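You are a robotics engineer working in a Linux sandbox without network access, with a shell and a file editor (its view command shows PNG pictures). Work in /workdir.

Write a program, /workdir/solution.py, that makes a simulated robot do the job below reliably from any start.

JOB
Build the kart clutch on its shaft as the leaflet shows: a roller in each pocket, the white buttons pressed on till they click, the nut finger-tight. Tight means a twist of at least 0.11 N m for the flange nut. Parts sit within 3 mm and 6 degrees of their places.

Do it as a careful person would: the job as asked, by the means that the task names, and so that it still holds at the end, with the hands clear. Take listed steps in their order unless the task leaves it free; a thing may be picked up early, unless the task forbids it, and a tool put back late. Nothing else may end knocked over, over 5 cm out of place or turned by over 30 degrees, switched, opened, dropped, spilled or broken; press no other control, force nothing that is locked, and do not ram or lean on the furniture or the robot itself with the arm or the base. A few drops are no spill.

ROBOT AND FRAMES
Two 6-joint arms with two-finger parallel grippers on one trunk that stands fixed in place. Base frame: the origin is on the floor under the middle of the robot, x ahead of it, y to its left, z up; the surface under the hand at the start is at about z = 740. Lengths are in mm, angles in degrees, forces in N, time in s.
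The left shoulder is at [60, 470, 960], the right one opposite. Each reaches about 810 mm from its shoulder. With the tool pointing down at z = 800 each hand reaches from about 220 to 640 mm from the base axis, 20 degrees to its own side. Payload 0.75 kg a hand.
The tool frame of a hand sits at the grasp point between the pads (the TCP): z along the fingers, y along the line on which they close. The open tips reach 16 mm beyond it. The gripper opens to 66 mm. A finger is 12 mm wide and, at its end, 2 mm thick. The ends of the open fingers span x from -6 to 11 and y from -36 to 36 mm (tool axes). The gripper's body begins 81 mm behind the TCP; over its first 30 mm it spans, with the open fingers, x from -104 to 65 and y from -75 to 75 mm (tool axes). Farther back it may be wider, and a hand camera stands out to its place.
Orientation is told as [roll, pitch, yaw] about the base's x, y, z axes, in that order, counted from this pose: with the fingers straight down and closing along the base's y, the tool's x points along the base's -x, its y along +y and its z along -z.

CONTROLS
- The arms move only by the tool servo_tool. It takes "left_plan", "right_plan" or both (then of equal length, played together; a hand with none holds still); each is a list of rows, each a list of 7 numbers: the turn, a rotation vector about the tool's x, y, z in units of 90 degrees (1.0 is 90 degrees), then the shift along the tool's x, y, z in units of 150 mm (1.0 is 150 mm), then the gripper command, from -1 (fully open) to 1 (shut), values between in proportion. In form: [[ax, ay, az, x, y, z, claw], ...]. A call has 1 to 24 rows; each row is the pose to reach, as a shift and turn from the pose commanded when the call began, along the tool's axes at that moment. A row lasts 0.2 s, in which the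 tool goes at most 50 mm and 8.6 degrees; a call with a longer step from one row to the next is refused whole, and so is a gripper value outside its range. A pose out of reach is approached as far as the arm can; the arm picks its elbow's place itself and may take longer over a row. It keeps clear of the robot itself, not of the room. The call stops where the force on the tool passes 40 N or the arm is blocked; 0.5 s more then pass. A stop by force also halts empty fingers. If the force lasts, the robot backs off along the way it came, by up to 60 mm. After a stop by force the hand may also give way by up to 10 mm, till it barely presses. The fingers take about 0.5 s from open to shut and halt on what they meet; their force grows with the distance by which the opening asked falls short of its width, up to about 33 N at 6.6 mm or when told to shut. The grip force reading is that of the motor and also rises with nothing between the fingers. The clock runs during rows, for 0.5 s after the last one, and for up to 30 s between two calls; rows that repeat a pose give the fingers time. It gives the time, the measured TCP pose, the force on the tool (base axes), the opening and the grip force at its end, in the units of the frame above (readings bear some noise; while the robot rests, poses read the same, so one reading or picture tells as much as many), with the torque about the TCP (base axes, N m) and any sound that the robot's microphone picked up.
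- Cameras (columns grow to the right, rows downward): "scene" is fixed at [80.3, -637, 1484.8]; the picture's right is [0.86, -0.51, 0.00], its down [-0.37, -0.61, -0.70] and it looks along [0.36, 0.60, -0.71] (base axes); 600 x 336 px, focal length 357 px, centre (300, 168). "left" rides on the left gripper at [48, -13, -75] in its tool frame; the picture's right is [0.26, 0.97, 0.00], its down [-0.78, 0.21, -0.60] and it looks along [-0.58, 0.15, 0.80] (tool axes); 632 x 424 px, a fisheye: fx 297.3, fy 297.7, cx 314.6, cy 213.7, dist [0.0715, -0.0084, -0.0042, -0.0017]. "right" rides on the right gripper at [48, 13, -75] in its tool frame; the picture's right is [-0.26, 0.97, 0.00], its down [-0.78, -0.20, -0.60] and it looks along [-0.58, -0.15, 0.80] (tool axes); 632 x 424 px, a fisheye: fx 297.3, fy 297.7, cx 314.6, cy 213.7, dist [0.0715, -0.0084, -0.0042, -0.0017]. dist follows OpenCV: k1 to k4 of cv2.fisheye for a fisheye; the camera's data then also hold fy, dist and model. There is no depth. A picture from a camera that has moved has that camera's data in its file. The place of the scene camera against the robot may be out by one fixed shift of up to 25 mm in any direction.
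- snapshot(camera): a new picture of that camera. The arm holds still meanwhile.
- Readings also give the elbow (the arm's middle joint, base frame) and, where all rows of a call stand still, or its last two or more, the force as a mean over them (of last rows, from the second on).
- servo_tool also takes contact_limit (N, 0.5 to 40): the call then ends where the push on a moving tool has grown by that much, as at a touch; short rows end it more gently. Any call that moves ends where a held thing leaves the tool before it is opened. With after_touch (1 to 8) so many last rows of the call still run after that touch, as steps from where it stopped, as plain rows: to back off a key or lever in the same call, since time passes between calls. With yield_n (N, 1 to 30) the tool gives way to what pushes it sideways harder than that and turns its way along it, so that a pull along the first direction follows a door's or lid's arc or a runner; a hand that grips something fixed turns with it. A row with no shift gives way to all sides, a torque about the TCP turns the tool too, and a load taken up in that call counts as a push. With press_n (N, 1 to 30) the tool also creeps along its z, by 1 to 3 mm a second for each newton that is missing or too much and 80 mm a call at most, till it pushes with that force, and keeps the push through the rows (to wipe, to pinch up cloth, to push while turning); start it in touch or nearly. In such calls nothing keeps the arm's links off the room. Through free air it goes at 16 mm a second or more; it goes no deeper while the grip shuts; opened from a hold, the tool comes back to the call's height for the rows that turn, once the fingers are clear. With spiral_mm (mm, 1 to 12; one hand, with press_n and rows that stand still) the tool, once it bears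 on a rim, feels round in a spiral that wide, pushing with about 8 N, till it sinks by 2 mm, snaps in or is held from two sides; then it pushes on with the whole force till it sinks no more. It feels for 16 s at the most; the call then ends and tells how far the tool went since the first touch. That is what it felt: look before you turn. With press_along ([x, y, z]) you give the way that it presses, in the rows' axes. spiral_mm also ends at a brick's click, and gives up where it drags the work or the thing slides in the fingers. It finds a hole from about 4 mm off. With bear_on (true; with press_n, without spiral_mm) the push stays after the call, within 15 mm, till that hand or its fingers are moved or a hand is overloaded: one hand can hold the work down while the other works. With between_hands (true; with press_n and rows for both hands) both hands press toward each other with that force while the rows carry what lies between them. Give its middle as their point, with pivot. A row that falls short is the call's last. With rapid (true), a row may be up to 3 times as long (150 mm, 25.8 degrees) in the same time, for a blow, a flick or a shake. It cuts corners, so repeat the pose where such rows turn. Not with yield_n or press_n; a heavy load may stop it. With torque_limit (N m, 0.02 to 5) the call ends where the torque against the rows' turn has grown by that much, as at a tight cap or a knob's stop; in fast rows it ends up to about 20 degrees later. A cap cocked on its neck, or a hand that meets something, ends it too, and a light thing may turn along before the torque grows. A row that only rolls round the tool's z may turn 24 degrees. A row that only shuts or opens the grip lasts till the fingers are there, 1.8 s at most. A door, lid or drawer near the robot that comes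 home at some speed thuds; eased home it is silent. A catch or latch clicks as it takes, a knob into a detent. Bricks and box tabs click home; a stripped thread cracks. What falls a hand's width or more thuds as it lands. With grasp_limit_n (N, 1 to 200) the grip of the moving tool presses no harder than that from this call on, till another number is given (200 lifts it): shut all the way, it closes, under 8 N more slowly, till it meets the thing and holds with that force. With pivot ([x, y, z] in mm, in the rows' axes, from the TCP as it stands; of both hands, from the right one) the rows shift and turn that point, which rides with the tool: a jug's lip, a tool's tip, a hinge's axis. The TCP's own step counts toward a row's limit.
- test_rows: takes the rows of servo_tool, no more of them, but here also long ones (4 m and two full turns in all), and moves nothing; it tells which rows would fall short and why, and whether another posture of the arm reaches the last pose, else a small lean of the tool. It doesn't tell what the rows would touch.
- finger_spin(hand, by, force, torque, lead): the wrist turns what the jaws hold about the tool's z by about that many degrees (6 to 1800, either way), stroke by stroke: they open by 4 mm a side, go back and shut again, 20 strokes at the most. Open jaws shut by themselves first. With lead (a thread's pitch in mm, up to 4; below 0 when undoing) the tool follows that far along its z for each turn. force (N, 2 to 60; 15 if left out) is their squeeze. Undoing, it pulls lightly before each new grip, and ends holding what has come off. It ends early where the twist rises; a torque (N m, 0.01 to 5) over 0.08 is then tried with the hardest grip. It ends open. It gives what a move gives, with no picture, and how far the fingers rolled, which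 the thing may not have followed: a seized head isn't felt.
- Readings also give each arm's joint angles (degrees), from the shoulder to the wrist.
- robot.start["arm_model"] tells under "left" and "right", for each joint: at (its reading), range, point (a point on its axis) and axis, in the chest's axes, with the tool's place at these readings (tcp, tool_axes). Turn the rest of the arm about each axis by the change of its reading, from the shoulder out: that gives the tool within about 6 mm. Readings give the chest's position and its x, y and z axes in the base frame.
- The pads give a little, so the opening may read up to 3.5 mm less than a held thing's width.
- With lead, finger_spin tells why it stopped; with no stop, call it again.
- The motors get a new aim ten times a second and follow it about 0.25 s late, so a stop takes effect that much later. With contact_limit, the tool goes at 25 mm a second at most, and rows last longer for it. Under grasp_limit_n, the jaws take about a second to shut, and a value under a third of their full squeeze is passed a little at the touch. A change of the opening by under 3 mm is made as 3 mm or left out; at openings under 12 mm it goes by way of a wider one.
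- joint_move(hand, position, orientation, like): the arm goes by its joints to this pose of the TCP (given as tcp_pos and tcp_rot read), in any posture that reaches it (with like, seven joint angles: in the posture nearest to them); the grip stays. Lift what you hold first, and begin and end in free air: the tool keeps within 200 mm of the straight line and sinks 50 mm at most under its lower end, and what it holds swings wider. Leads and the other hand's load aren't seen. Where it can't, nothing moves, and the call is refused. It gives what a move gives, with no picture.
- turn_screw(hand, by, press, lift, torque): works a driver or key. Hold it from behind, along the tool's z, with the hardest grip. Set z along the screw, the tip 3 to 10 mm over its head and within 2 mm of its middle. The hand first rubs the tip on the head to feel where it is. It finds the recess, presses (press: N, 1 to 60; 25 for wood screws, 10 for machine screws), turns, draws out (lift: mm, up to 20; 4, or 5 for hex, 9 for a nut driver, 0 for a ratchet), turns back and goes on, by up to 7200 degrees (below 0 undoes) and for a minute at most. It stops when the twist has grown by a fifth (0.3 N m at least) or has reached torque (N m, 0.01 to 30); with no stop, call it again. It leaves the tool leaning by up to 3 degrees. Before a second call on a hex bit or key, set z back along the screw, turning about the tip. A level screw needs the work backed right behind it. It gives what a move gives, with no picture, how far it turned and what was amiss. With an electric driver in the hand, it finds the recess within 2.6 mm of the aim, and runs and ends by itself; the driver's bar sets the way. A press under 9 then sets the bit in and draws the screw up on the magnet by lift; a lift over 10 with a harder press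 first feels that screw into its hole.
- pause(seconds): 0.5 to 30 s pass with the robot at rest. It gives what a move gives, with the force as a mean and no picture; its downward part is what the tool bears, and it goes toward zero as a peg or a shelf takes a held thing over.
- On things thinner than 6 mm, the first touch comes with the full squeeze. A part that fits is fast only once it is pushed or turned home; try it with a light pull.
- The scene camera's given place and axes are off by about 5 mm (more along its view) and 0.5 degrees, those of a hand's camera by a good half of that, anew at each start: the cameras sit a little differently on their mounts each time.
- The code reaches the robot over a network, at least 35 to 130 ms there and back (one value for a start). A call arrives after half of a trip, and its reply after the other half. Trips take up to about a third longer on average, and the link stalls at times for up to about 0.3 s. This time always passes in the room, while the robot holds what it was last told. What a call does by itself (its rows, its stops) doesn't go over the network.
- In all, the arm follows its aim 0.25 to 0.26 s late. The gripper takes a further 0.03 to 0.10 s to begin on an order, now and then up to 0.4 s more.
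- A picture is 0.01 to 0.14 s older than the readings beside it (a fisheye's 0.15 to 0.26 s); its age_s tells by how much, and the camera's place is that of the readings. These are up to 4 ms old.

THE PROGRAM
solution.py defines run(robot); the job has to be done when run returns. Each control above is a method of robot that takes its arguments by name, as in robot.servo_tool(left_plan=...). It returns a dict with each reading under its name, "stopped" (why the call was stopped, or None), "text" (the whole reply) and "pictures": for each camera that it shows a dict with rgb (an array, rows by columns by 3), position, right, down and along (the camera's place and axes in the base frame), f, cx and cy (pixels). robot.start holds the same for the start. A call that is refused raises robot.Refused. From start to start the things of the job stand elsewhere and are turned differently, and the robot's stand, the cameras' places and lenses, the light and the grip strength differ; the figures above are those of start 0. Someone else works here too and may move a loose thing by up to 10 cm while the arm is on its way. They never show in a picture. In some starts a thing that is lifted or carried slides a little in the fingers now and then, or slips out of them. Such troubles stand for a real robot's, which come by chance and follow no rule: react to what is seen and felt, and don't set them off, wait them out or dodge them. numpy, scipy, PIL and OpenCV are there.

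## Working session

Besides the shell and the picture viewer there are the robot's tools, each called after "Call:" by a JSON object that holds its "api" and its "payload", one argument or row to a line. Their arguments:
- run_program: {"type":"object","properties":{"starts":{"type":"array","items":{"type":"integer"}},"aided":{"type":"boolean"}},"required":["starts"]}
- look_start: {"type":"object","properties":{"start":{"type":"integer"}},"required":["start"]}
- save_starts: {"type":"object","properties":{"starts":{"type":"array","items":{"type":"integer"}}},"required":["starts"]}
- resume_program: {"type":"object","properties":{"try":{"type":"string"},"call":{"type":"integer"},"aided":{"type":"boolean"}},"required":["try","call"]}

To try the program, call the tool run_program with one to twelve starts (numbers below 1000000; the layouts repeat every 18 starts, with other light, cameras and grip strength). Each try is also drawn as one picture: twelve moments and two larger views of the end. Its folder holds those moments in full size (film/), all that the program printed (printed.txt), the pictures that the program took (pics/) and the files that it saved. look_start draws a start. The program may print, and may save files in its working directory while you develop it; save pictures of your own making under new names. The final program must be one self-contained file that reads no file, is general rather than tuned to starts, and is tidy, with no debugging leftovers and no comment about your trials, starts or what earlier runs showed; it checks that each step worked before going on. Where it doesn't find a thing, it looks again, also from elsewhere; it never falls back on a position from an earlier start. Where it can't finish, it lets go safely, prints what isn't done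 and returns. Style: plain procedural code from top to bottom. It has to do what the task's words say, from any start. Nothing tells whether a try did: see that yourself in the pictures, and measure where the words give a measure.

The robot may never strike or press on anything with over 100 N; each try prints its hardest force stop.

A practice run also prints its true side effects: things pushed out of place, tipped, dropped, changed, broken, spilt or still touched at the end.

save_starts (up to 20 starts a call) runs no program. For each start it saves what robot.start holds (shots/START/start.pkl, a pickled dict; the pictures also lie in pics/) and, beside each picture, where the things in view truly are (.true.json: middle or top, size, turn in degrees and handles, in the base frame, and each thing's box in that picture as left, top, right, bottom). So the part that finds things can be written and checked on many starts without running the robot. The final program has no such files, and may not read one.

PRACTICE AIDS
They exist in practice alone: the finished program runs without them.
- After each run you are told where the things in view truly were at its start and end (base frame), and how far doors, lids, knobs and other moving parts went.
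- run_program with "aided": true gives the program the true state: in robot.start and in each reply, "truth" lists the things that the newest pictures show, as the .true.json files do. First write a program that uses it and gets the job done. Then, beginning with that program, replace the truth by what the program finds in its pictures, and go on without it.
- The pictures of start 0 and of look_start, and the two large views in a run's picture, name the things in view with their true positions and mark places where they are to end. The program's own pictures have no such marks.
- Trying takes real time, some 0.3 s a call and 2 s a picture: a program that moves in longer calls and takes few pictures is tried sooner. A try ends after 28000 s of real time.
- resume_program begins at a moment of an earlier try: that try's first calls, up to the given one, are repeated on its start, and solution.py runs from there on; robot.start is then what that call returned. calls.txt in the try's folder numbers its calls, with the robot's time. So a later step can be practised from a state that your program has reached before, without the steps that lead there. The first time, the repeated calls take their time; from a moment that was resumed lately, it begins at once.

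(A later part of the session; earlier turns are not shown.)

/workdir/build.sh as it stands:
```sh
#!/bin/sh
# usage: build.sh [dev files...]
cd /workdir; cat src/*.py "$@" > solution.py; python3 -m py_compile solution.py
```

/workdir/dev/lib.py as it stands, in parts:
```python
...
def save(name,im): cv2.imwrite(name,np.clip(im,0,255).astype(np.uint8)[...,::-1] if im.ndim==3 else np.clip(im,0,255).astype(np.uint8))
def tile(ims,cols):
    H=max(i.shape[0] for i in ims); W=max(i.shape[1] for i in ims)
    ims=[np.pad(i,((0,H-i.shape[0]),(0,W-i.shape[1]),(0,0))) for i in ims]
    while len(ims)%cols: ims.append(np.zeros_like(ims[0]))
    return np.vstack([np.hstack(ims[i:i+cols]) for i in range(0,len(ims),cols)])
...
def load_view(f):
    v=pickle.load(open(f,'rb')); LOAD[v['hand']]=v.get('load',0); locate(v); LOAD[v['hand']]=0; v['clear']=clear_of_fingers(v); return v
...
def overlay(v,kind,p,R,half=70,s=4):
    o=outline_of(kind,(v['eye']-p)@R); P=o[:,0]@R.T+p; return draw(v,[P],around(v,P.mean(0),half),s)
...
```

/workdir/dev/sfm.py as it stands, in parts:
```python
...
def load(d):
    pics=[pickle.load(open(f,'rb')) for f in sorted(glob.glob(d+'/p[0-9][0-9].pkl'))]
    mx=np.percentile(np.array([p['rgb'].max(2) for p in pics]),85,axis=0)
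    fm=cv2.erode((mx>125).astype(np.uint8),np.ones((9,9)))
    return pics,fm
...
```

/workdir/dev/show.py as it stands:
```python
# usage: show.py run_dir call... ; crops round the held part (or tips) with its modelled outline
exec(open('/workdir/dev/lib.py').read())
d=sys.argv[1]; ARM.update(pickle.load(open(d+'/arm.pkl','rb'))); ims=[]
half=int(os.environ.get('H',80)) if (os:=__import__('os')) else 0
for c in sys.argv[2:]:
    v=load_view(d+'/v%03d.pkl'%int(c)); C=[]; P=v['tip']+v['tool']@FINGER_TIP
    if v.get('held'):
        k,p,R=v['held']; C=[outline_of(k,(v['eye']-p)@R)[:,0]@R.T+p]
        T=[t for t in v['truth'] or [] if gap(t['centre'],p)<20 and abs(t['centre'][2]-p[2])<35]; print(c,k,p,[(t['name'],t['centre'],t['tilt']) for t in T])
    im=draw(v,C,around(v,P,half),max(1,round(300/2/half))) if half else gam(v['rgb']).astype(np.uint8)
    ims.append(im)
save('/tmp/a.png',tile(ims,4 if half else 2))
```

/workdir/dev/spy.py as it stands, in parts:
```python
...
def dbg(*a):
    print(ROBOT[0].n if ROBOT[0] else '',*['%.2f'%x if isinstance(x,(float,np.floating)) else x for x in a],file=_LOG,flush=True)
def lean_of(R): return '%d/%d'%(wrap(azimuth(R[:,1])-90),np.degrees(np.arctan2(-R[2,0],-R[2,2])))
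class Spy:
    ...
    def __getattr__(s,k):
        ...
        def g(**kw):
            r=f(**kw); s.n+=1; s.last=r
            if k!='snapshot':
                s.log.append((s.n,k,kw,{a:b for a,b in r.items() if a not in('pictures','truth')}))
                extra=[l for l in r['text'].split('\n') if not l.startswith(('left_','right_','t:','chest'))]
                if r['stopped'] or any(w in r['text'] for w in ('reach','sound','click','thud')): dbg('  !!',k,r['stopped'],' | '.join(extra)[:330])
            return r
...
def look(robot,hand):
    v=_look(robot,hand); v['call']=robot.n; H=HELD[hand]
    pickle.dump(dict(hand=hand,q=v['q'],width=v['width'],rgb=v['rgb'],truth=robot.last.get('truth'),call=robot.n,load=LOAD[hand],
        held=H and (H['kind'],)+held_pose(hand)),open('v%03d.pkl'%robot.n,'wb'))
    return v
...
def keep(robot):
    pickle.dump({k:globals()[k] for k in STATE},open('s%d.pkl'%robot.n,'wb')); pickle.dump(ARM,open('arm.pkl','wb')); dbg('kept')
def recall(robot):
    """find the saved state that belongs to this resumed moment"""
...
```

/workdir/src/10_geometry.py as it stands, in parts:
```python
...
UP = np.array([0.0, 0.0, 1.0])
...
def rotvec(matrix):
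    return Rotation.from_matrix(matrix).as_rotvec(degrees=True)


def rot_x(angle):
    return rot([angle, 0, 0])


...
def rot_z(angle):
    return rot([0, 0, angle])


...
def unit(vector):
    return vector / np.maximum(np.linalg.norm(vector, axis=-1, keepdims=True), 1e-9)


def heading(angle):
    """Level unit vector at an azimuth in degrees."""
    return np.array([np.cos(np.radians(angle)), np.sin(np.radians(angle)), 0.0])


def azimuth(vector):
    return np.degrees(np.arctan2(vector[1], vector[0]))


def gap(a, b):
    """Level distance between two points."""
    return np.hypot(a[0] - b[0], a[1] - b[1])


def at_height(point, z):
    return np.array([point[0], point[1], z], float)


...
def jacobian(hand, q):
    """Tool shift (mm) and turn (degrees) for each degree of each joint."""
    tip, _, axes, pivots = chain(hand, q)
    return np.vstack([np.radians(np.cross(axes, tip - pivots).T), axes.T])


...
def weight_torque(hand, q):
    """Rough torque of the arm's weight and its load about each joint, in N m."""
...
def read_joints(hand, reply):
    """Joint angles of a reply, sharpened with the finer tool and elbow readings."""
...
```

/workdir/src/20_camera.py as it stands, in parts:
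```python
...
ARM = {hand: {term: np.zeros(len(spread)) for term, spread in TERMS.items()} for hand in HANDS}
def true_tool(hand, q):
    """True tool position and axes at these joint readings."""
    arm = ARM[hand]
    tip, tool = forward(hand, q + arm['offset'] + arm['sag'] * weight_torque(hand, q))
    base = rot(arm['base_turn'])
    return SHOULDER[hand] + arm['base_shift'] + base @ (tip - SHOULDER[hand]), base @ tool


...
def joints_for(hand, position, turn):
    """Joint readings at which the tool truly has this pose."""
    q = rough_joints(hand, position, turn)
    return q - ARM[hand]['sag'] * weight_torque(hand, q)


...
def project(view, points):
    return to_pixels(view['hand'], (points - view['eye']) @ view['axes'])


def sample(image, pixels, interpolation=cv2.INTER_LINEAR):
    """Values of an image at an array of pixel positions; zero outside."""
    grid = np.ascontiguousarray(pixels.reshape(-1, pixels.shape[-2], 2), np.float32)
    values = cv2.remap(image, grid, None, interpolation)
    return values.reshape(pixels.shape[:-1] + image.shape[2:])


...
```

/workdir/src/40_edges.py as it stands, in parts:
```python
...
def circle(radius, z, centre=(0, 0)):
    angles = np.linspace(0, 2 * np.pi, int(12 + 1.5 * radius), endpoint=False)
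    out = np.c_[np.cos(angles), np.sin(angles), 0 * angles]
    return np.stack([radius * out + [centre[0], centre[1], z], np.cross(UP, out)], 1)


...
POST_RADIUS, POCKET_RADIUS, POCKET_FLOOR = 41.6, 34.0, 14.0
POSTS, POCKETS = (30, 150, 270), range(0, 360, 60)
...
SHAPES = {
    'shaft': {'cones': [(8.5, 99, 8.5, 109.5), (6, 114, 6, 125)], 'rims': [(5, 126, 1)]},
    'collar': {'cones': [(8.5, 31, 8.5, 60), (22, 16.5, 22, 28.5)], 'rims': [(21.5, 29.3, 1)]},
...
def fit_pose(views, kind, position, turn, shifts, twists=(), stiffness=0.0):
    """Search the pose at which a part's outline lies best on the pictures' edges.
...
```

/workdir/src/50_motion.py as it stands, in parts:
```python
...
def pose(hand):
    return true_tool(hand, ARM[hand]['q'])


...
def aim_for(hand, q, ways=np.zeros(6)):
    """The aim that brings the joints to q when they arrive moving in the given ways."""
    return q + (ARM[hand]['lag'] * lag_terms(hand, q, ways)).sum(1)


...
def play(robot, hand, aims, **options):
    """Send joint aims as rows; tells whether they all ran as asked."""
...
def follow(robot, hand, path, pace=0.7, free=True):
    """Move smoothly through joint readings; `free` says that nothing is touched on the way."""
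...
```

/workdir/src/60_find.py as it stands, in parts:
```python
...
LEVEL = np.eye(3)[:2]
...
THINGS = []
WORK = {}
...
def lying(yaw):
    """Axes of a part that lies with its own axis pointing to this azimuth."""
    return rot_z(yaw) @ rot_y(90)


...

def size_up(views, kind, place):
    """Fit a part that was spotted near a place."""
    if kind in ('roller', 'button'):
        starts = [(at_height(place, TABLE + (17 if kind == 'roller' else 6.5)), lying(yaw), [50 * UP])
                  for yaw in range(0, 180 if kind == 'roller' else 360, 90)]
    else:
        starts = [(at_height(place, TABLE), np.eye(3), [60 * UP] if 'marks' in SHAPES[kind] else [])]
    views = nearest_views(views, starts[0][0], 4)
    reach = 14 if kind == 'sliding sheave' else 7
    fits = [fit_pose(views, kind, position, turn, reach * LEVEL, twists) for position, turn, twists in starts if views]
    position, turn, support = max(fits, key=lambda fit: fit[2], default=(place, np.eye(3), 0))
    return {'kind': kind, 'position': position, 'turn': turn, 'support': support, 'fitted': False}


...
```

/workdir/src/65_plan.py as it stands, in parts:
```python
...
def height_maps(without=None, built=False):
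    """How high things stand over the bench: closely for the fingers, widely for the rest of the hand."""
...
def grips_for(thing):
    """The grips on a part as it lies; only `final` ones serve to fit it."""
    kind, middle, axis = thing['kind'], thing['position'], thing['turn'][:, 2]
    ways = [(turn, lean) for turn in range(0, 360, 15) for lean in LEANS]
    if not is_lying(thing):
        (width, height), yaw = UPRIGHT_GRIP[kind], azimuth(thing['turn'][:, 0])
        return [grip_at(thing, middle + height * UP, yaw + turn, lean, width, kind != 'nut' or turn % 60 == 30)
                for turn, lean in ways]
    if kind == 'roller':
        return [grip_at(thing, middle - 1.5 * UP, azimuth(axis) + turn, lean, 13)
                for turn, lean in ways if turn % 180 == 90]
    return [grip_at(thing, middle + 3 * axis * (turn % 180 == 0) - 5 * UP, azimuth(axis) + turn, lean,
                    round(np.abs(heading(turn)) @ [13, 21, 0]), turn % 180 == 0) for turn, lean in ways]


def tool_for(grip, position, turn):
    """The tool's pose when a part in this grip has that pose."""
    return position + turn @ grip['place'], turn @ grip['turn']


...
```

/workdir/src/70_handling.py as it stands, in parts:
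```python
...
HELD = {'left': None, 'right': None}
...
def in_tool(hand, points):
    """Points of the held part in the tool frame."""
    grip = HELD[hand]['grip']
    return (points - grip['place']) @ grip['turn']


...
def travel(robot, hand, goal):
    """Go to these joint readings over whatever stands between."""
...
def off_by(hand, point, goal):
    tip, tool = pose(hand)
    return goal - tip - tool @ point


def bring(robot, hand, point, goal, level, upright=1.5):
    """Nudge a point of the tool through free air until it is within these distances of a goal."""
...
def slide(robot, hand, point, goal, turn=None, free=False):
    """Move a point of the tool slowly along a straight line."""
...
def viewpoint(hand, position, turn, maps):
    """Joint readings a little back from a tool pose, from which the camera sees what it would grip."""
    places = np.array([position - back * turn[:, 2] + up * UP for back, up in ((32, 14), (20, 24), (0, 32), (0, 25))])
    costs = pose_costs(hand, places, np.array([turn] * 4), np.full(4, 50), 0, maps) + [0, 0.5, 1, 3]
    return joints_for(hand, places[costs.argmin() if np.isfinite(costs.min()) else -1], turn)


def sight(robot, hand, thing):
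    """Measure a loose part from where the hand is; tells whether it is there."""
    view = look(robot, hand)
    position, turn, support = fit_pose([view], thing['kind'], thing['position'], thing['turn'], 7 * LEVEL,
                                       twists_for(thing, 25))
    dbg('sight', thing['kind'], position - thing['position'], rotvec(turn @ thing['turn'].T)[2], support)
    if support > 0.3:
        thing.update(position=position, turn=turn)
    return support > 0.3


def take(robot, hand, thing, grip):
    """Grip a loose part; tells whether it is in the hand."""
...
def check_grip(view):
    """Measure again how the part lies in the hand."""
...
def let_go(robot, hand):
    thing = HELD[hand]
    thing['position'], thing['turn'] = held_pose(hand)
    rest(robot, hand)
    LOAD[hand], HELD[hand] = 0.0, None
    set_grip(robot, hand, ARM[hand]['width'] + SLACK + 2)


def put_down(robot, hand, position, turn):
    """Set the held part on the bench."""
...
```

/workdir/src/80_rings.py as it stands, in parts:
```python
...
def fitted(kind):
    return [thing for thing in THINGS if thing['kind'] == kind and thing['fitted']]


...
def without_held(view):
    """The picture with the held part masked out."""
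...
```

```bash
cd /workdir
python3 - <<'E'
p='/workdir/src/40_edges.py'; s=open(p).read()
s=s.replace("""'shaft': {'cones': [(8.5, 99, 8.5, 109.5), (6, 114, 6, 125)], 'rims': [(5, 126, 1)]},""","""'shaft': {'cones': [(8.5, 98, 8.5, 109.5), (6, 112.3, 6, 125)], 'rims': [(5, 126, 1)]},""")
open(p,'w').write(s)
p='/workdir/src/65_plan.py'; s=open(p).read()
s=s.replace("""round(np.abs(heading(turn)) @ [13, 21, 0]), turn % 180 == 0) for turn, lean in ways]""","""round(np.abs(heading(turn)) @ [13, 21, 0]), turn == 180 and lean > 30) for turn, lean in ways]""").replace("3 * axis * (turn % 180 == 0)","3 * axis * (turn == 180)")
open(p,'w').write(s)
p='/workdir/src/60_find.py'; s=open(p).read()
s=s.replace('''def size_up(''','''def hole_evidence(view, position, turn):
    """Above zero where the picture shows a button's hole at the end where it should be, below where it doesn't."""
    facing = unit(view['eye'] - position) @ turn[:, 2]
    face = np.vstack([circle(radius, 10.5 * np.sign(facing))[:, 0][::3][:4] for radius in (1, 4.5)])
    pixels = project(view, position + face @ turn.T)[None]
    if abs(facing) < 0.4 or not sample(view['clear'], pixels, cv2.INTER_NEAREST).all():
        return 0.0
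    middle, rim = np.log(sample(view['rgb'], pixels).reshape(2, -1).mean(1) + 10)
    dbg('   hole', facing, rim - middle)
    return -facing * np.clip(rim - middle - 0.12, -0.12, 0.3)


def right_way_round(views, position, turn):
    return turn if sum(hole_evidence(view, position, turn) for view in views) >= 0 else turn @ rot_x(180)


def size_up(''')
open(p,'w').write(s)
E
cat > src/85_pockets.py <<'E'
# ---------------------------------------------------------------- rollers and buttons

PIN_TOP, BUTTON_SEAT, ROLLER_SEAT = 33.5, 34.0, 23.0


def sheave_place(kind, angle):
    """Where the middle of a roller or button sits, at this angle of the sliding sheave."""
    sheave = fitted('sliding sheave')[0]
    radius, z = (POCKET_RADIUS, ROLLER_SEAT) if kind == 'roller' else (POST_RADIUS, BUTTON_SEAT)
    return sheave['position'] + sheave['turn'] @ (radius * heading(angle) + z * UP)


def sheave_seats(kind):
    turn, taken = fitted('sliding sheave')[0]['turn'], [thing['angle'] for thing in fitted(kind)]
    if kind == 'roller':
        return [(sheave_place(kind, angle), turn @ lying(angle + side) @ rot_z(roll))
                for angle in POCKETS if angle not in taken for side in (90, -90) for roll in range(0, 360, 10)]
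    return [(sheave_place(kind, angle), rot_z(yaw)) for angle in POSTS if angle not in taken for yaw in range(0, 360, 10)]


def sight_sheave(view, angle=8):
    sheave = fitted('sliding sheave')[0]
    position, turn, support = fit_pose([without_held(view)], 'sliding sheave', sheave['position'], sheave['turn'],
                                       3.5 * LEVEL, [angle * UP])
    dbg('sheave', position - WORK['axis'], azimuth(turn[:, 0]), support)
    if support > 0.25:
        sheave.update(position=position, turn=turn)
        for thing in fitted('roller') + fitted('button'):
            thing['position'] = sheave_place(thing['kind'], thing['angle'])


def hover_over(robot, hand, seat, rise):
    thing, sheave = HELD[hand], fitted('sliding sheave')[0]
    kind = thing['kind']
    thing['angle'] = min(POCKETS if kind == 'roller' else POSTS, key=lambda a: gap(sheave_place(kind, a), seat[0]))
    place, tool = tool_for(thing['grip'], seat[0] + rise * UP, seat[1])
    travel(robot, hand, joints_for(hand, place, tool))
    view = look(robot, hand)
    check_grip(view)
    sight_sheave(view)
    return sheave_place(kind, thing['angle'])


def lay_roller(robot, hand, seat):
    thing = HELD[hand]
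    goal = hover_over(robot, hand, seat, 16)
    middle = in_tool(hand, np.zeros(3))
    bring(robot, hand, middle, goal + 12 * UP, 1.0, 3)
    slide(robot, hand, middle, goal)
    dbg('lay', off_by(hand, middle, goal), ARM[hand]['force'])
    look(robot, hand)
    let_go(robot, hand)
    thing.update(fitted=True)
    follow(robot, hand, [viewpoint(hand, *pose(hand), height_maps())], 0.3)
    view = look(robot, hand)
    sight_sheave(view)
    fit = fit_pose([view], 'roller', sheave_place('roller', thing['angle']), seat[1], 5 * LEVEL, [12 * UP])
    dbg('roller at', fit[0] - thing['position'], fit[2])
    return True


def push(robot, hand, point, q, force):
    """Aim so that a point of the tool, resting at these joint readings, bears down with a force."""
    _, tool = true_tool(hand, q)
    slopes = jacobian(hand, q + ARM[hand]['offset'])
    torques = -force * (slopes[2] * 180 / np.pi + np.cross(slopes[3:].T, tool @ point)[:, 2]) / 1000
    ways = np.clip(torques * GIVE / 0.3, -1, 1)
    return play(robot, hand, list(np.linspace(ARM[hand]['aim'], aim_for(hand, q, ways) + torques * GIVE, 4)[[1, 2, 3, 3, 3, 3]]))


GIVE = np.array([0.11, 0.11, 0.08, 0.5, 0.6, 0.5])


def seat_button(robot, hand, seat):
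    thing = HELD[hand]
    goal = hover_over(robot, hand, seat, 17) - 10.5 * UP
    foot = in_tool(hand, -10.5 * UP)
    for k in range(5):
        bring(robot, hand, foot, goal + 13 * UP, 0.6, 1.5)
        look(robot, hand)
        slide(robot, hand, foot, goal + 4 * UP)
        error = off_by(hand, foot, goal)
        dbg('tap', error, ARM[hand]['force'])
        look(robot, hand)
        if error[2] > -7:
            break
        slide(robot, hand, foot, goal + 13 * UP)
    slide(robot, hand, foot, goal)
    dbg('low', off_by(hand, foot, goal), ARM[hand]['force'])
    q = ARM[hand]['q']
    for force in (4, 8, 12, 16, 20, 25):
        push(robot, hand, foot, q, force)
        dbg('push', force, off_by(hand, foot, goal), ARM[hand]['force'])
        look(robot, hand) if 0 else None
        if 'click' in robot.last['text']:
            break
    push(robot, hand, foot, ARM[hand]['q'], 0)
    look(robot, hand)
    let_go(robot, hand)
    thing.update(fitted=True)
    follow(robot, hand, [viewpoint(hand, *pose(hand), height_maps())], 0.3)
    sight_sheave(look(robot, hand))
    return True


def fit_small(robot, kind):
    thing = next(thing for thing in THINGS if thing['kind'] == kind and not thing['fitted'])
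    for _ in range(5):
        plan = (plan_direct if kind == 'roller' else plan_move)(thing, sheave_seats(kind))
        hand = plan['hand']
        dbg('==', kind, hand, plan['cost'], plan['direct'], lean_of(thing['turn'] @ plan['grip']['turn']), lean_of(plan['goal'][1] @ plan['grip']['turn']))
        if plan['cost'] > 99:
            thing['fitted'], thing['angle'] = None, None
            THINGS.append(THINGS.pop(next(k for k, t in enumerate(THINGS) if t is thing)))
            return False
        if not take(robot, hand, thing, plan['grip']):
            continue
        if plan['direct']:
            return (lay_roller if kind == 'roller' else seat_button)(robot, hand, plan['goal'])
        put_down(robot, hand, *plan['goal'])


E
python3 - <<'E'
p='/workdir/src/70_handling.py'; s=open(p).read()
s=s.replace("""    dbg('sight', thing['kind'], position - thing['position'], rotvec(turn @ thing['turn'].T)[2], support)
    if support > 0.3:
        thing.update(position=position, turn=turn)
    return support > 0.3
""","""    if thing['kind'] == 'button':
        turn = right_way_round([view], position, turn)
    turned = np.linalg.norm(rotvec(turn @ thing['turn'].T))
    dbg('sight', thing['kind'], position - thing['position'], turned, support)
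    if support > 0.3:
        thing.update(position=position, turn=turn)
    return support > 0.3 and turned < 12
""")
open(p,'w').write(s)
E
sed -i "s/s.log.append((s.n,k,kw,{a:b for a,b in r.items() if a not in('pictures','truth')}))/s.log.append((s.n,k,kw,{a:b for a,b in r.items() if a not in('pictures','truth')},{h:ARM[h].get('aim') for h in HANDS},dict(LOAD)))/; s/('left_','right_','t:','chest')/('left_','right_','t:','chest','left joints','right joints')/" dev/spy.py
cat > dev/x6.py <<'E'
RESUME=('015',187)
def run(robot):
    robot=Spy(robot,RESUME[1]); recall(robot)
    s=fitted('sliding sheave')[0]; s['turn']=rot_z(azimuth(s['turn'][:,0]))
    try:
        for kind in ['roller']*2+['button']*3:
            keep(robot); fit_small(robot,kind)
        keep(robot)
    finally: pickle.dump(robot.log,open('log.pkl','wb'))
E
./build.sh dev/spy.py dev/x6.py
```

```text
(no output)
```

Call:
{"api": "resume_program", "payload": {
  "try": "015_start5",
  "call": 187,
  "aided": true
}}

```text
start 5: the program ran to its end; ended at 779 s after 202 calls; force stops 0; side effects: none; picture: runs/017_start5/film.png
truly, at the start (base frame, mm): shaft spacer middle [449.0, -14.0, 745.0], turned -79.0 degrees; fixed sheave middle [312.0, 64.0, 769.0], turned 73.0 degrees; idler bushing middle [557.0, -46.0, 747.0], turned 119.0 degrees; sliding sheave middle [462.0, 234.0, 756.0], turned -86.0 degrees; roller weight middle [469.0, -338.0, 757.0], turned 24.0 degrees; roller weight middle [486.0, -376.0, 757.0], turned 24.0 degrees; roller weight middle [503.0, -414.0, 757.0], turned 24.0 degrees; roller weight middle [515.0, -317.0, 757.0], turned 24.0 degrees; roller weight middle [532.0, -356.0, 757.0], turned 24.0 degrees; roller weight middle [549.0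, -394.0, 757.0], turned 24.0 degrees; ramp plate middle [426.0, -579.0, 748.0], turned 147.0 degrees; thick washer middle [308.0, -238.0, 742.0], turned -34.0 degrees; slide button middle [394.0, -342.0, 746.0], turned -58.0 degrees; slide button middle [544.0, -569.0, 746.0], turned -101.0 degrees; slide button middle [612.0, -294.0, 746.0], turned 42.0 degrees; flange nut middle [574.0, -168.0, 747.0], turned -154.0 degrees
truly, at the end (base frame, mm): shaft spacer middle [446.0, -160.0, 775.0], turned -5.0 degrees; fixed sheave middle [445.0, -160.0, 809.0], turned 76.0 degrees; idler bushing middle [444.0, -159.0, 799.0], turned 167.0 degrees; sliding sheave middle [445.0, -159.0, 822.0], turned -118.0 degrees; roller weight middle [468.0, -338.0, 757.0], turned 24.0 degrees; roller weight middle [482.0, -158.0, 827.0], turned -178.0 degrees; roller weight middle [502.0, -415.0, 757.0], turned 24.0 degrees; roller weight middle [514.0, -317.0, 757.0], turned 24.0 degrees; roller weight middle [531.0, -356.0, 757.0], turned 24.0 degrees; roller weight middle [462.0, -127.0, 827.0], turned 62.0 degrees; ramp plate middle [426.0, -579.0, 748.0], turned 147.0 degrees; thick washer middle [308.0, -238.0, 742.0], turned -34.0 degrees; slide button middle [438.0, -205.0, 836.0], turned -179.0 degrees; slide button middle [481.0, -137.0, 840.0], turned -78.0 degrees; slide button middle [240.0, -123.0, 746.0], turned -58.0 degrees; flange nut middle [574.0, -168.0, 747.0], turned -154.0 degrees
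```

```bash
cd /workdir && cat runs/017_start5/dbg.txt | grep -v "kept\| down \[" | cut -c1-200 | tr -s ' '
```

```text
187 recalled 0.14
187 == roller right 0.40 True 22/0 0/0
190 sight roller [0.7 0.4 0. ] 0.12 0.53
191 bring 0 [-0.9 0.1 -0.7]
194 gripped [ 1.4 -0.5 -0.5] 11.90
196 in hand [-0.9 -1.5 0. ] 0.59
199 regrip [-0.1 -0.1 1.6] -3.13 0.43 0.30
199 sheave [ 0.1 -0.1 66. ] 0.40 0.60
200 bring 1 [-0.6 -0.8 -1.3]
201 lay [-1.2 -0.1 -1.4] [-1.7 -2.4 0.4]
208 sheave [ 0.3 0.1 66. ] 2.14 0.62
208 roller at [-2.5 1.8 0. ] 0.70
208 == roller right 0.40 True 21/0 62/0
211 sight roller [-0.8 -0.3 0. ] 1.93 0.55
213 bring 1 [0.9 0.6 0.4]
216 gripped [-0.7 -0.8 -0.8] 11.90
218 in hand [-4. -1.4 0. ] 0.59
221 regrip [4.1 0.9 4.9] -0.80 0.65 0.29
221 sheave [-0.6 0.2 66. ] 2.00 0.58
223 bring 2 [-0.9 -0.3 -1.7]
224 lay [0.3 0. 1.5] [-5.8 -3.7 1.2]
231 sheave [-0.4 0.1 66. ] 2.52 0.62
231 roller at [0.9 4.2 0. ] 0.62
231 == button right 1.60 True 80/40 -90/-50
235 hole 0.81 0.01
235 sight button [-0.8 0.4 0. ] 1.33 0.49
236 bring 0 [-0. 1. 1.3]
238 gripped [ 0. -0.4 -0.6] 11.90
240 in hand [ 0.2 -0.1 0. ] 0.53
245 regrip [ 0.3 0.3 -0. ] -0.46 0.57 0.55
245 sheave [ 0.6 -1.5 66. ] 1.91 0.61
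247 bring 2 [-0. 0.2 0.3]
250 tap [-1.5 -0.7 -6.9] [-1.8 0. 2.7]
253 low [-0.8 -0.4 -1.4] [-1.6 -1. 1.3]
254 push 4 [-0.6 -0.4 -1.1] [-0.7 -0.2 1.1]
255 push 8 [-0.2 0.4 1.4] [-0.3 -0.5 3.4]
256 push 12 [-0.3 0.2 1.8] [0.9 1. 5.2]
257 push 16 [-0.5 0.5 2.2] [ 1.4 -0.9 7.3]
258 push 20 [-0.7 0.5 2.9] [-1.1 -0.3 8.9]
259 push 25 [-1.2 0.3 3.1] [-0.8 0.7 11.2]
267 sheave [-1.1 -2. 66. ] -1.78 0.57
267 == button right 2.21 True 46/35 -180/-55
271 hole 0.76 -0.10
271 sight button [-1.6 -0.9 0. ] 3.01 0.56
273 bring 1 [-0. 0.8 0.2]
277 gripped [-0.9 0.2 -0.1] 11.90
279 in hand [ 1.9 -0.7 0. ] 0.50
283 regrip [0.2 0.4 0.4] 1.12 0.54 0.49
283 sheave [-4.6 -1.8 66. ] -0.75 0.48
286 bring 3 [-0.2 0.2 -0.6]
289 tap [-0.9 -0.3 -7.5] [-0.9 -2. 3.8]
294 bring 2 [ 0.2 -0.3 -0.6]
297 tap [-0.3 -1.9 -7.2] [-2.2 -2.1 4.6]
305 bring 5 [0.1 0.1 0.8]
308 tap [-0.5 -1.5 -6.6] [-1.7 -1.3 4.2]
311 low [-1.3 -4.2 -6.4] [-2.5 -3.2 7.3]
312 push 4 [-1.3 -4.3 -6.2] [-0.4 -0.9 3.5]
313 push 8 [-1.1 -4.7 -5.9] [ 0.7 -1.3 5. ]
314 push 12 [-1.1 -4.7 -5.8] [ 0.4 -0.5 7.7]
315 push 16 [-1. -4.7 -5.7] [ 0.2 -0.5 10.2]
316 push 20 [-1. -4.7 -5.6] [ 0.9 -0.7 11.8]
317 push 25 [-1. -4.9 -5.5] [ 0.3 -3.1 16.2]
325 sheave [-3.6 -1.7 66. ] -8.75 0.45
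325 == button right 1.90 True 121/35 -180/-55
329 hole 0.75 0.52
329 sight button [ 0.9 -5.1 0. ] 179.44 0.42
329 == button right 1.59 True -59/40 -180/-50
334 hole 0.79 -0.16
334 sight button [-2.7 5.6 0. ] 0.73 0.60
335 bring 0 [-0.5 0.4 -1.9]
337 gripped [-0.6 -0.7 0.5] 11.90
339 in hand [0.4 0.5 0. ] 0.48
343 regrip [ 1.3 -0.3 -1. ] -0.29 0.66 0.54
343 sheave [-2.8 -3.2 66. ] -10.82 0.51
344 bring 1 [ 0.1 0.4 -0.5]
347 tap [ -1.7 0.3 -10. ] [-2.3 -3.7 8.8]
355 bring 5 [-0.3 -0.2 -0.3]
358 tap [-1.2 -0.4 -9.6] [-2.3 -2.2 7.6]
361 bring 0 [ 0.2 -0.5 -1.1]
364 tap [-2.5 1.4 -9.8] [-2.6 -3.7 10.5]
369 bring 2 [ 0.4 0.3 -0.6]
372 tap [ 0. 0.6 -3.1] [0.3 0.4 1.5]
375 low [-0.4 0. 0.5] [-0.2 -0.5 2.8]
376 push 4 [-0.4 0.1 0.7] [ 0.1 -0.6 4.2]
377 push 8 [0.5 1.5 2.3] [ 0.3 -0.9 5.6]
378 push 12 [0.2 1.8 2.4] [-0.8 -2. 10.6]
379 push 16 [0.2 1.9 2.5] [ 1. -0.7 11.4]
380 push 20 [0.2 1.8 2.5] [-0.2 -1.2 13.9]
381 push 25 [0.2 1.9 2.6] [-1.5 -2.8 15. ]
389 sheave [-2.6 -0.6 66. ] -2.82 0.39
```

```bash
cd /workdir && ls runs/017_start5/v*.pkl | sed 's/.*v//; s/.pkl//' | tr '\n' ' '; H=75 python3 dev/show.py runs/017_start5 240 249 252 262 288 291 320 346 349 371 374 384
```

```text
190 196 199 203 208 211 218 221 226 231 235 240 245 249 252 262 267 271 279 283 288 291 296 299 307 310 320 325 329 334 339 343 346 349 357 360 363 366 371 374 384 389 249 button [ 488.52 -140.3   852.78] [('slide button', [482.0, -139.0, 854.0], 1)]
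252 button [ 488.97 -139.34  846.83] [('slide button', [483.0, -138.0, 848.0], 0)]
262 button [ 489.21 -140.06  836.99] [('slide button', [483.0, -139.0, 838.0], 1)]
288 button [ 411.32 -141.24  853.6 ] [('slide button', [406.0, -140.0, 855.0], 177)]
291 button [ 412.08 -140.64  847.65] [('slide button', [407.0, -140.0, 849.0], 177)]
320 button [ 412.89 -136.08  847.14] [('slide button', [407.0, -135.0, 848.0], 175)]
346 button [ 440.98 -205.    853.41] [('slide button', [436.0, -203.0, 851.0], 176)]
349 button [ 443.04 -204.2   850.6 ] [('slide button', [438.0, -203.0, 848.0], 177)]
371 button [ 440.49 -204.63  853.75] [('slide button', [436.0, -203.0, 851.0], 176)]
374 button [ 440.63 -205.15  842.86] [('slide button', [436.0, -203.0, 840.0], 176)]
384 button [ 441.06 -205.64  838.14] [('slide button', [436.0, -204.0, 836.0], 176)]
```

View /tmp/a.png

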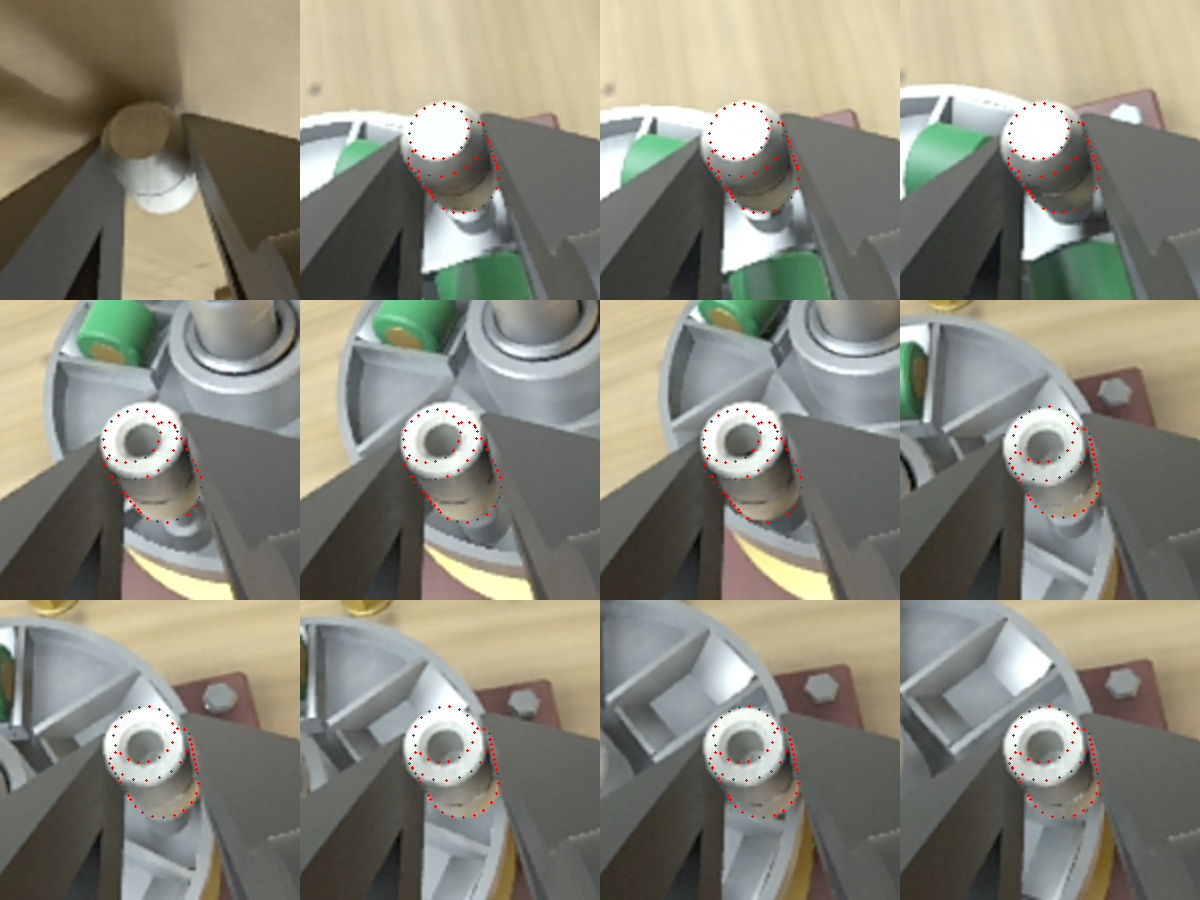

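```bash
cd /workdir && python3 - <<'E'
exec(open('dev/lib.py').read())
L=pickle.load(open('runs/017_start5/log.pkl','rb'))
keys=set()
for l in L: keys|=set(l[3])
print([k for k in keys if not k.startswith(('left_','right_'))])
print([l[3]['text'] for l in L if l[0]==259][0][-420:])
# compliance: motor torque beyond gravity vs aim error
ARM.update(pickle.load(open('runs/017_start5/arm.pkl','rb'))); X=[];Y=[];G=[]
for a,b in zip(L,L[1:]):
    if a[1]!='servo_tool' or 'right_plan' not in a[2]: continue
    q=read_joints('right',a[3]); J=jacobian('right',q); w=np.r_[np.array(a[3]['right_contact_force'])*180/np.pi/1000,a[3]['right_ft_torque']]
    X.append(J.T@w); Y.append(b[4]['right']-q); G.append(weight_torque('right',q))
X,Y,G=map(np.array,(X,Y,G))
for k in range(6):
    A=np.c_[X[:,k],G[:,k],np.ones(len(X))]; c=np.linalg.lstsq(A,Y[:,k],rcond=None)[0]; print(k,c.round(3).tolist(),'res %.3f'%np.std(A@c-Y[:,k]),'std %.2f'%Y[:,k].std())
print(ARM['right']['lag'])
for l in L:
    if 250<=l[0]<=260 and l[1]=='servo_tool': print(l[0],l[3]['right_contact_force'],l[3].get('right_mean force'),l[3]['right_ft_torque'])
E
H=70 python3 dev/show.py runs/017_start5 235 271 329 334 267 325 389 231
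```

```text
['t', 'text', 'stopped', 'chest position', "right joints allow a turn about the tool's z of", 'chest axes']
ct_force: [-0.8, 0.7, 11.2]
right_mean force: [-0.44, 0.14, 11.61]
right_ft_torque: [0.17, 0.02, 0.01]
right_width: 11.9
right_grip_force: 32.4
right_joint angles: [21.1, 36.2, 0.0, 93.3, 65.7, 52.0, 64.1]
right_elbow: [270.0, -389.0, 1167.1]
right joints allow a turn about the tool's z of: [110.0, -240.0]
chest position: [-0.2, 0.1, 960.0]
chest axes: [[1.0, 0.0, 0.0001], [0.0, 1.0, -0.0001], [-0.0001, 0.0001, 1.0]]
0 [-0.077, 0.0, 0.016] res 0.166 std 0.17
1 [-0.312, -0.033, -0.73] res 0.344 std 0.60
2 [-0.165, -0.096, 0.05] res 0.204 std 0.28
3 [-1.1, -0.789, 0.017] res 0.269 std 0.40
4 [-0.402, 0.005, -0.015] res 0.233 std 0.34
5 [-4.085, 0.0, -0.077] res 0.351 std 0.38
[[ 0.03  0.    0.28]
 [-0.06 -0.1   0.6 ]
 [-0.02 -0.08  0.29]
 [ 0.11 -0.68  0.14]
 [-0.04 -0.51  0.04]
 [-0.21  0.    0.27]]
250 [-1.8, 0.0, 2.7] [-1.28, -0.82, 3.29] [0.01, 0.02, 0.05]
251 [3.0, 0.8, -0.3] None [-0.01, 0.0, 0.09]
253 [-1.6, -1.0, 1.3] [-1.69, -0.79, 1.5] [0.01, -0.04, 0.05]
254 [-0.7, -0.2, 1.1] [-0.43, -0.28, 1.18] [0.0, 0.01, 0.02]
255 [-0.3, -0.5, 3.4] [-0.07, 0.38, 2.5] [0.03, 0.0, 0.08]
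256 [0.9, 1.0, 5.2] [0.01, 0.07, 4.99] [0.0, 0.0, -0.03]
257 [1.4, -0.9, 7.3] [1.1, 0.75, 6.75] [0.06, 0.04, 0.04]
258 [-1.1, -0.3, 8.9] [-0.78, 0.29, 9.29] [0.09, -0.06, -0.05]
259 [-0.8, 0.7, 11.2] [-0.44, 0.14, 11.61] [0.17, 0.02, 0.01]
260 [1.3, -0.7, -0.7] [1.48, 0.27, 0.52] [0.08, 0.02, 0.09]
```

View /tmp/a.png

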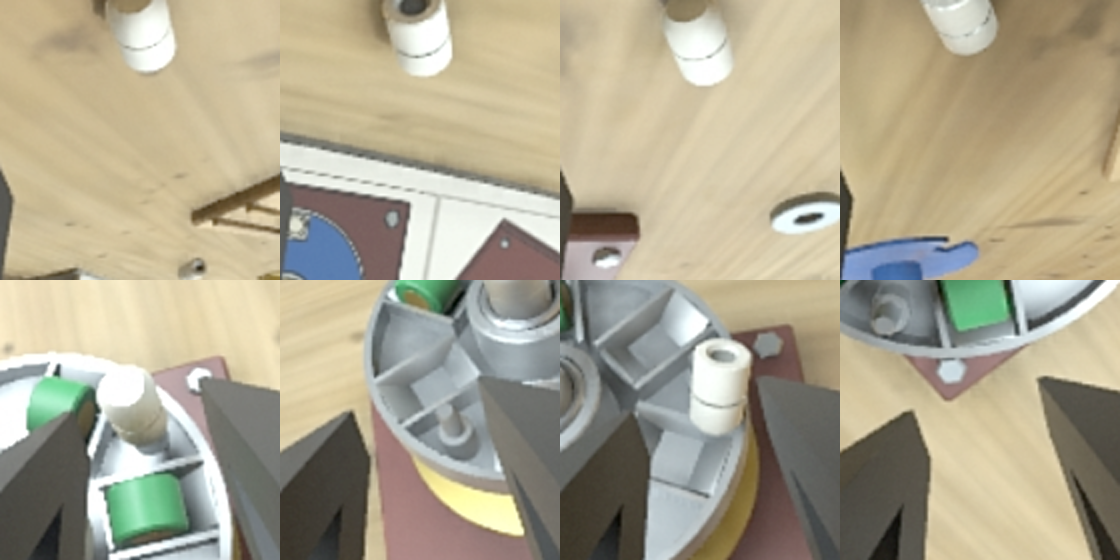

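```bash
cd /workdir && cat > /tmp/t.py <<'E'
exec(open('/workdir/dev/lib.py').read())
d='runs/017_start5'; ARM.update(pickle.load(open(d+'/arm.pkl','rb'))); ims=[]
off=np.array([6,-1.5,0])
for c in (235,271,329,334,240,279,339):
    v=load_view(d+'/v%03d.pkl'%c); t=min((t for t in v['truth'] if t['name']=='slide button'),key=lambda t:gap(t['centre'],v['tip']))
    p=at_height(np.array(t['centre'])+off,746.5); best=[]
    yaw=azimuth(v['tool'][:,1])-90
    for y in (yaw+180,yaw):
        f=fit_pose([v],'button',p,lying(y),7*LEVEL,[20*UP]); best.append(f)
    print(c,'cap near %.2f hole near %.2f'%(best[0][2],best[1][2]),best[1][0]-best[0][0])
    f=max(best,key=lambda f:f[2]); ims.append(overlay(v,'button',f[0],f[1],37,5))
for c in (190,196,218):
    v=load_view(d+'/v%03d.pkl'%c); t=min((t for t in v['truth'] if t['name']=='roller weight'),key=lambda t:gap(np.array(t['centre'])+off,v['tip']))
    f=fit_pose([v],'roller',at_height(np.array(t['centre'])+off,757),lying(t['yaw']+90),5*LEVEL,[10*UP]); print(c,f[0]-t['centre'],f[2]); ims.append(overlay(v,'roller',f[0],f[1],37,5))
for c in (199,221):
    v=load_view(d+'/v%03d.pkl'%c); ims.append(overlay(v,*v['held'],37,5))
save('/tmp/a.png',tile(ims,4))
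E
python3 /tmp/t.py
```

```text
235 cap near 0.49 hole near 0.45 [0.32 2.45 0.  ]
271 cap near 0.55 hole near 0.59 [1.77 1.61 0.  ]
329 cap near 0.42 hole near 0.42 [-3.92  6.48  0.  ]
334 cap near 0.59 hole near 0.65 [ 1.7  -2.91  0.  ]
240 cap near 0.48 hole near 0.38 [1.51 3.06 0.  ]
279 cap near 0.50 hole near 0.43 [-0.61  3.27  0.  ]
339 cap near 0.51 hole near 0.49 [ 1.96 -2.91  0.  ]
190 [ 6.8  -0.13  0.  ] 0.5341444064204581
196 [ 6.42 -0.99  0.  ] 0.287177413924696
218 [ 6.88 -2.01  0.  ] 0.46804353329322623
```

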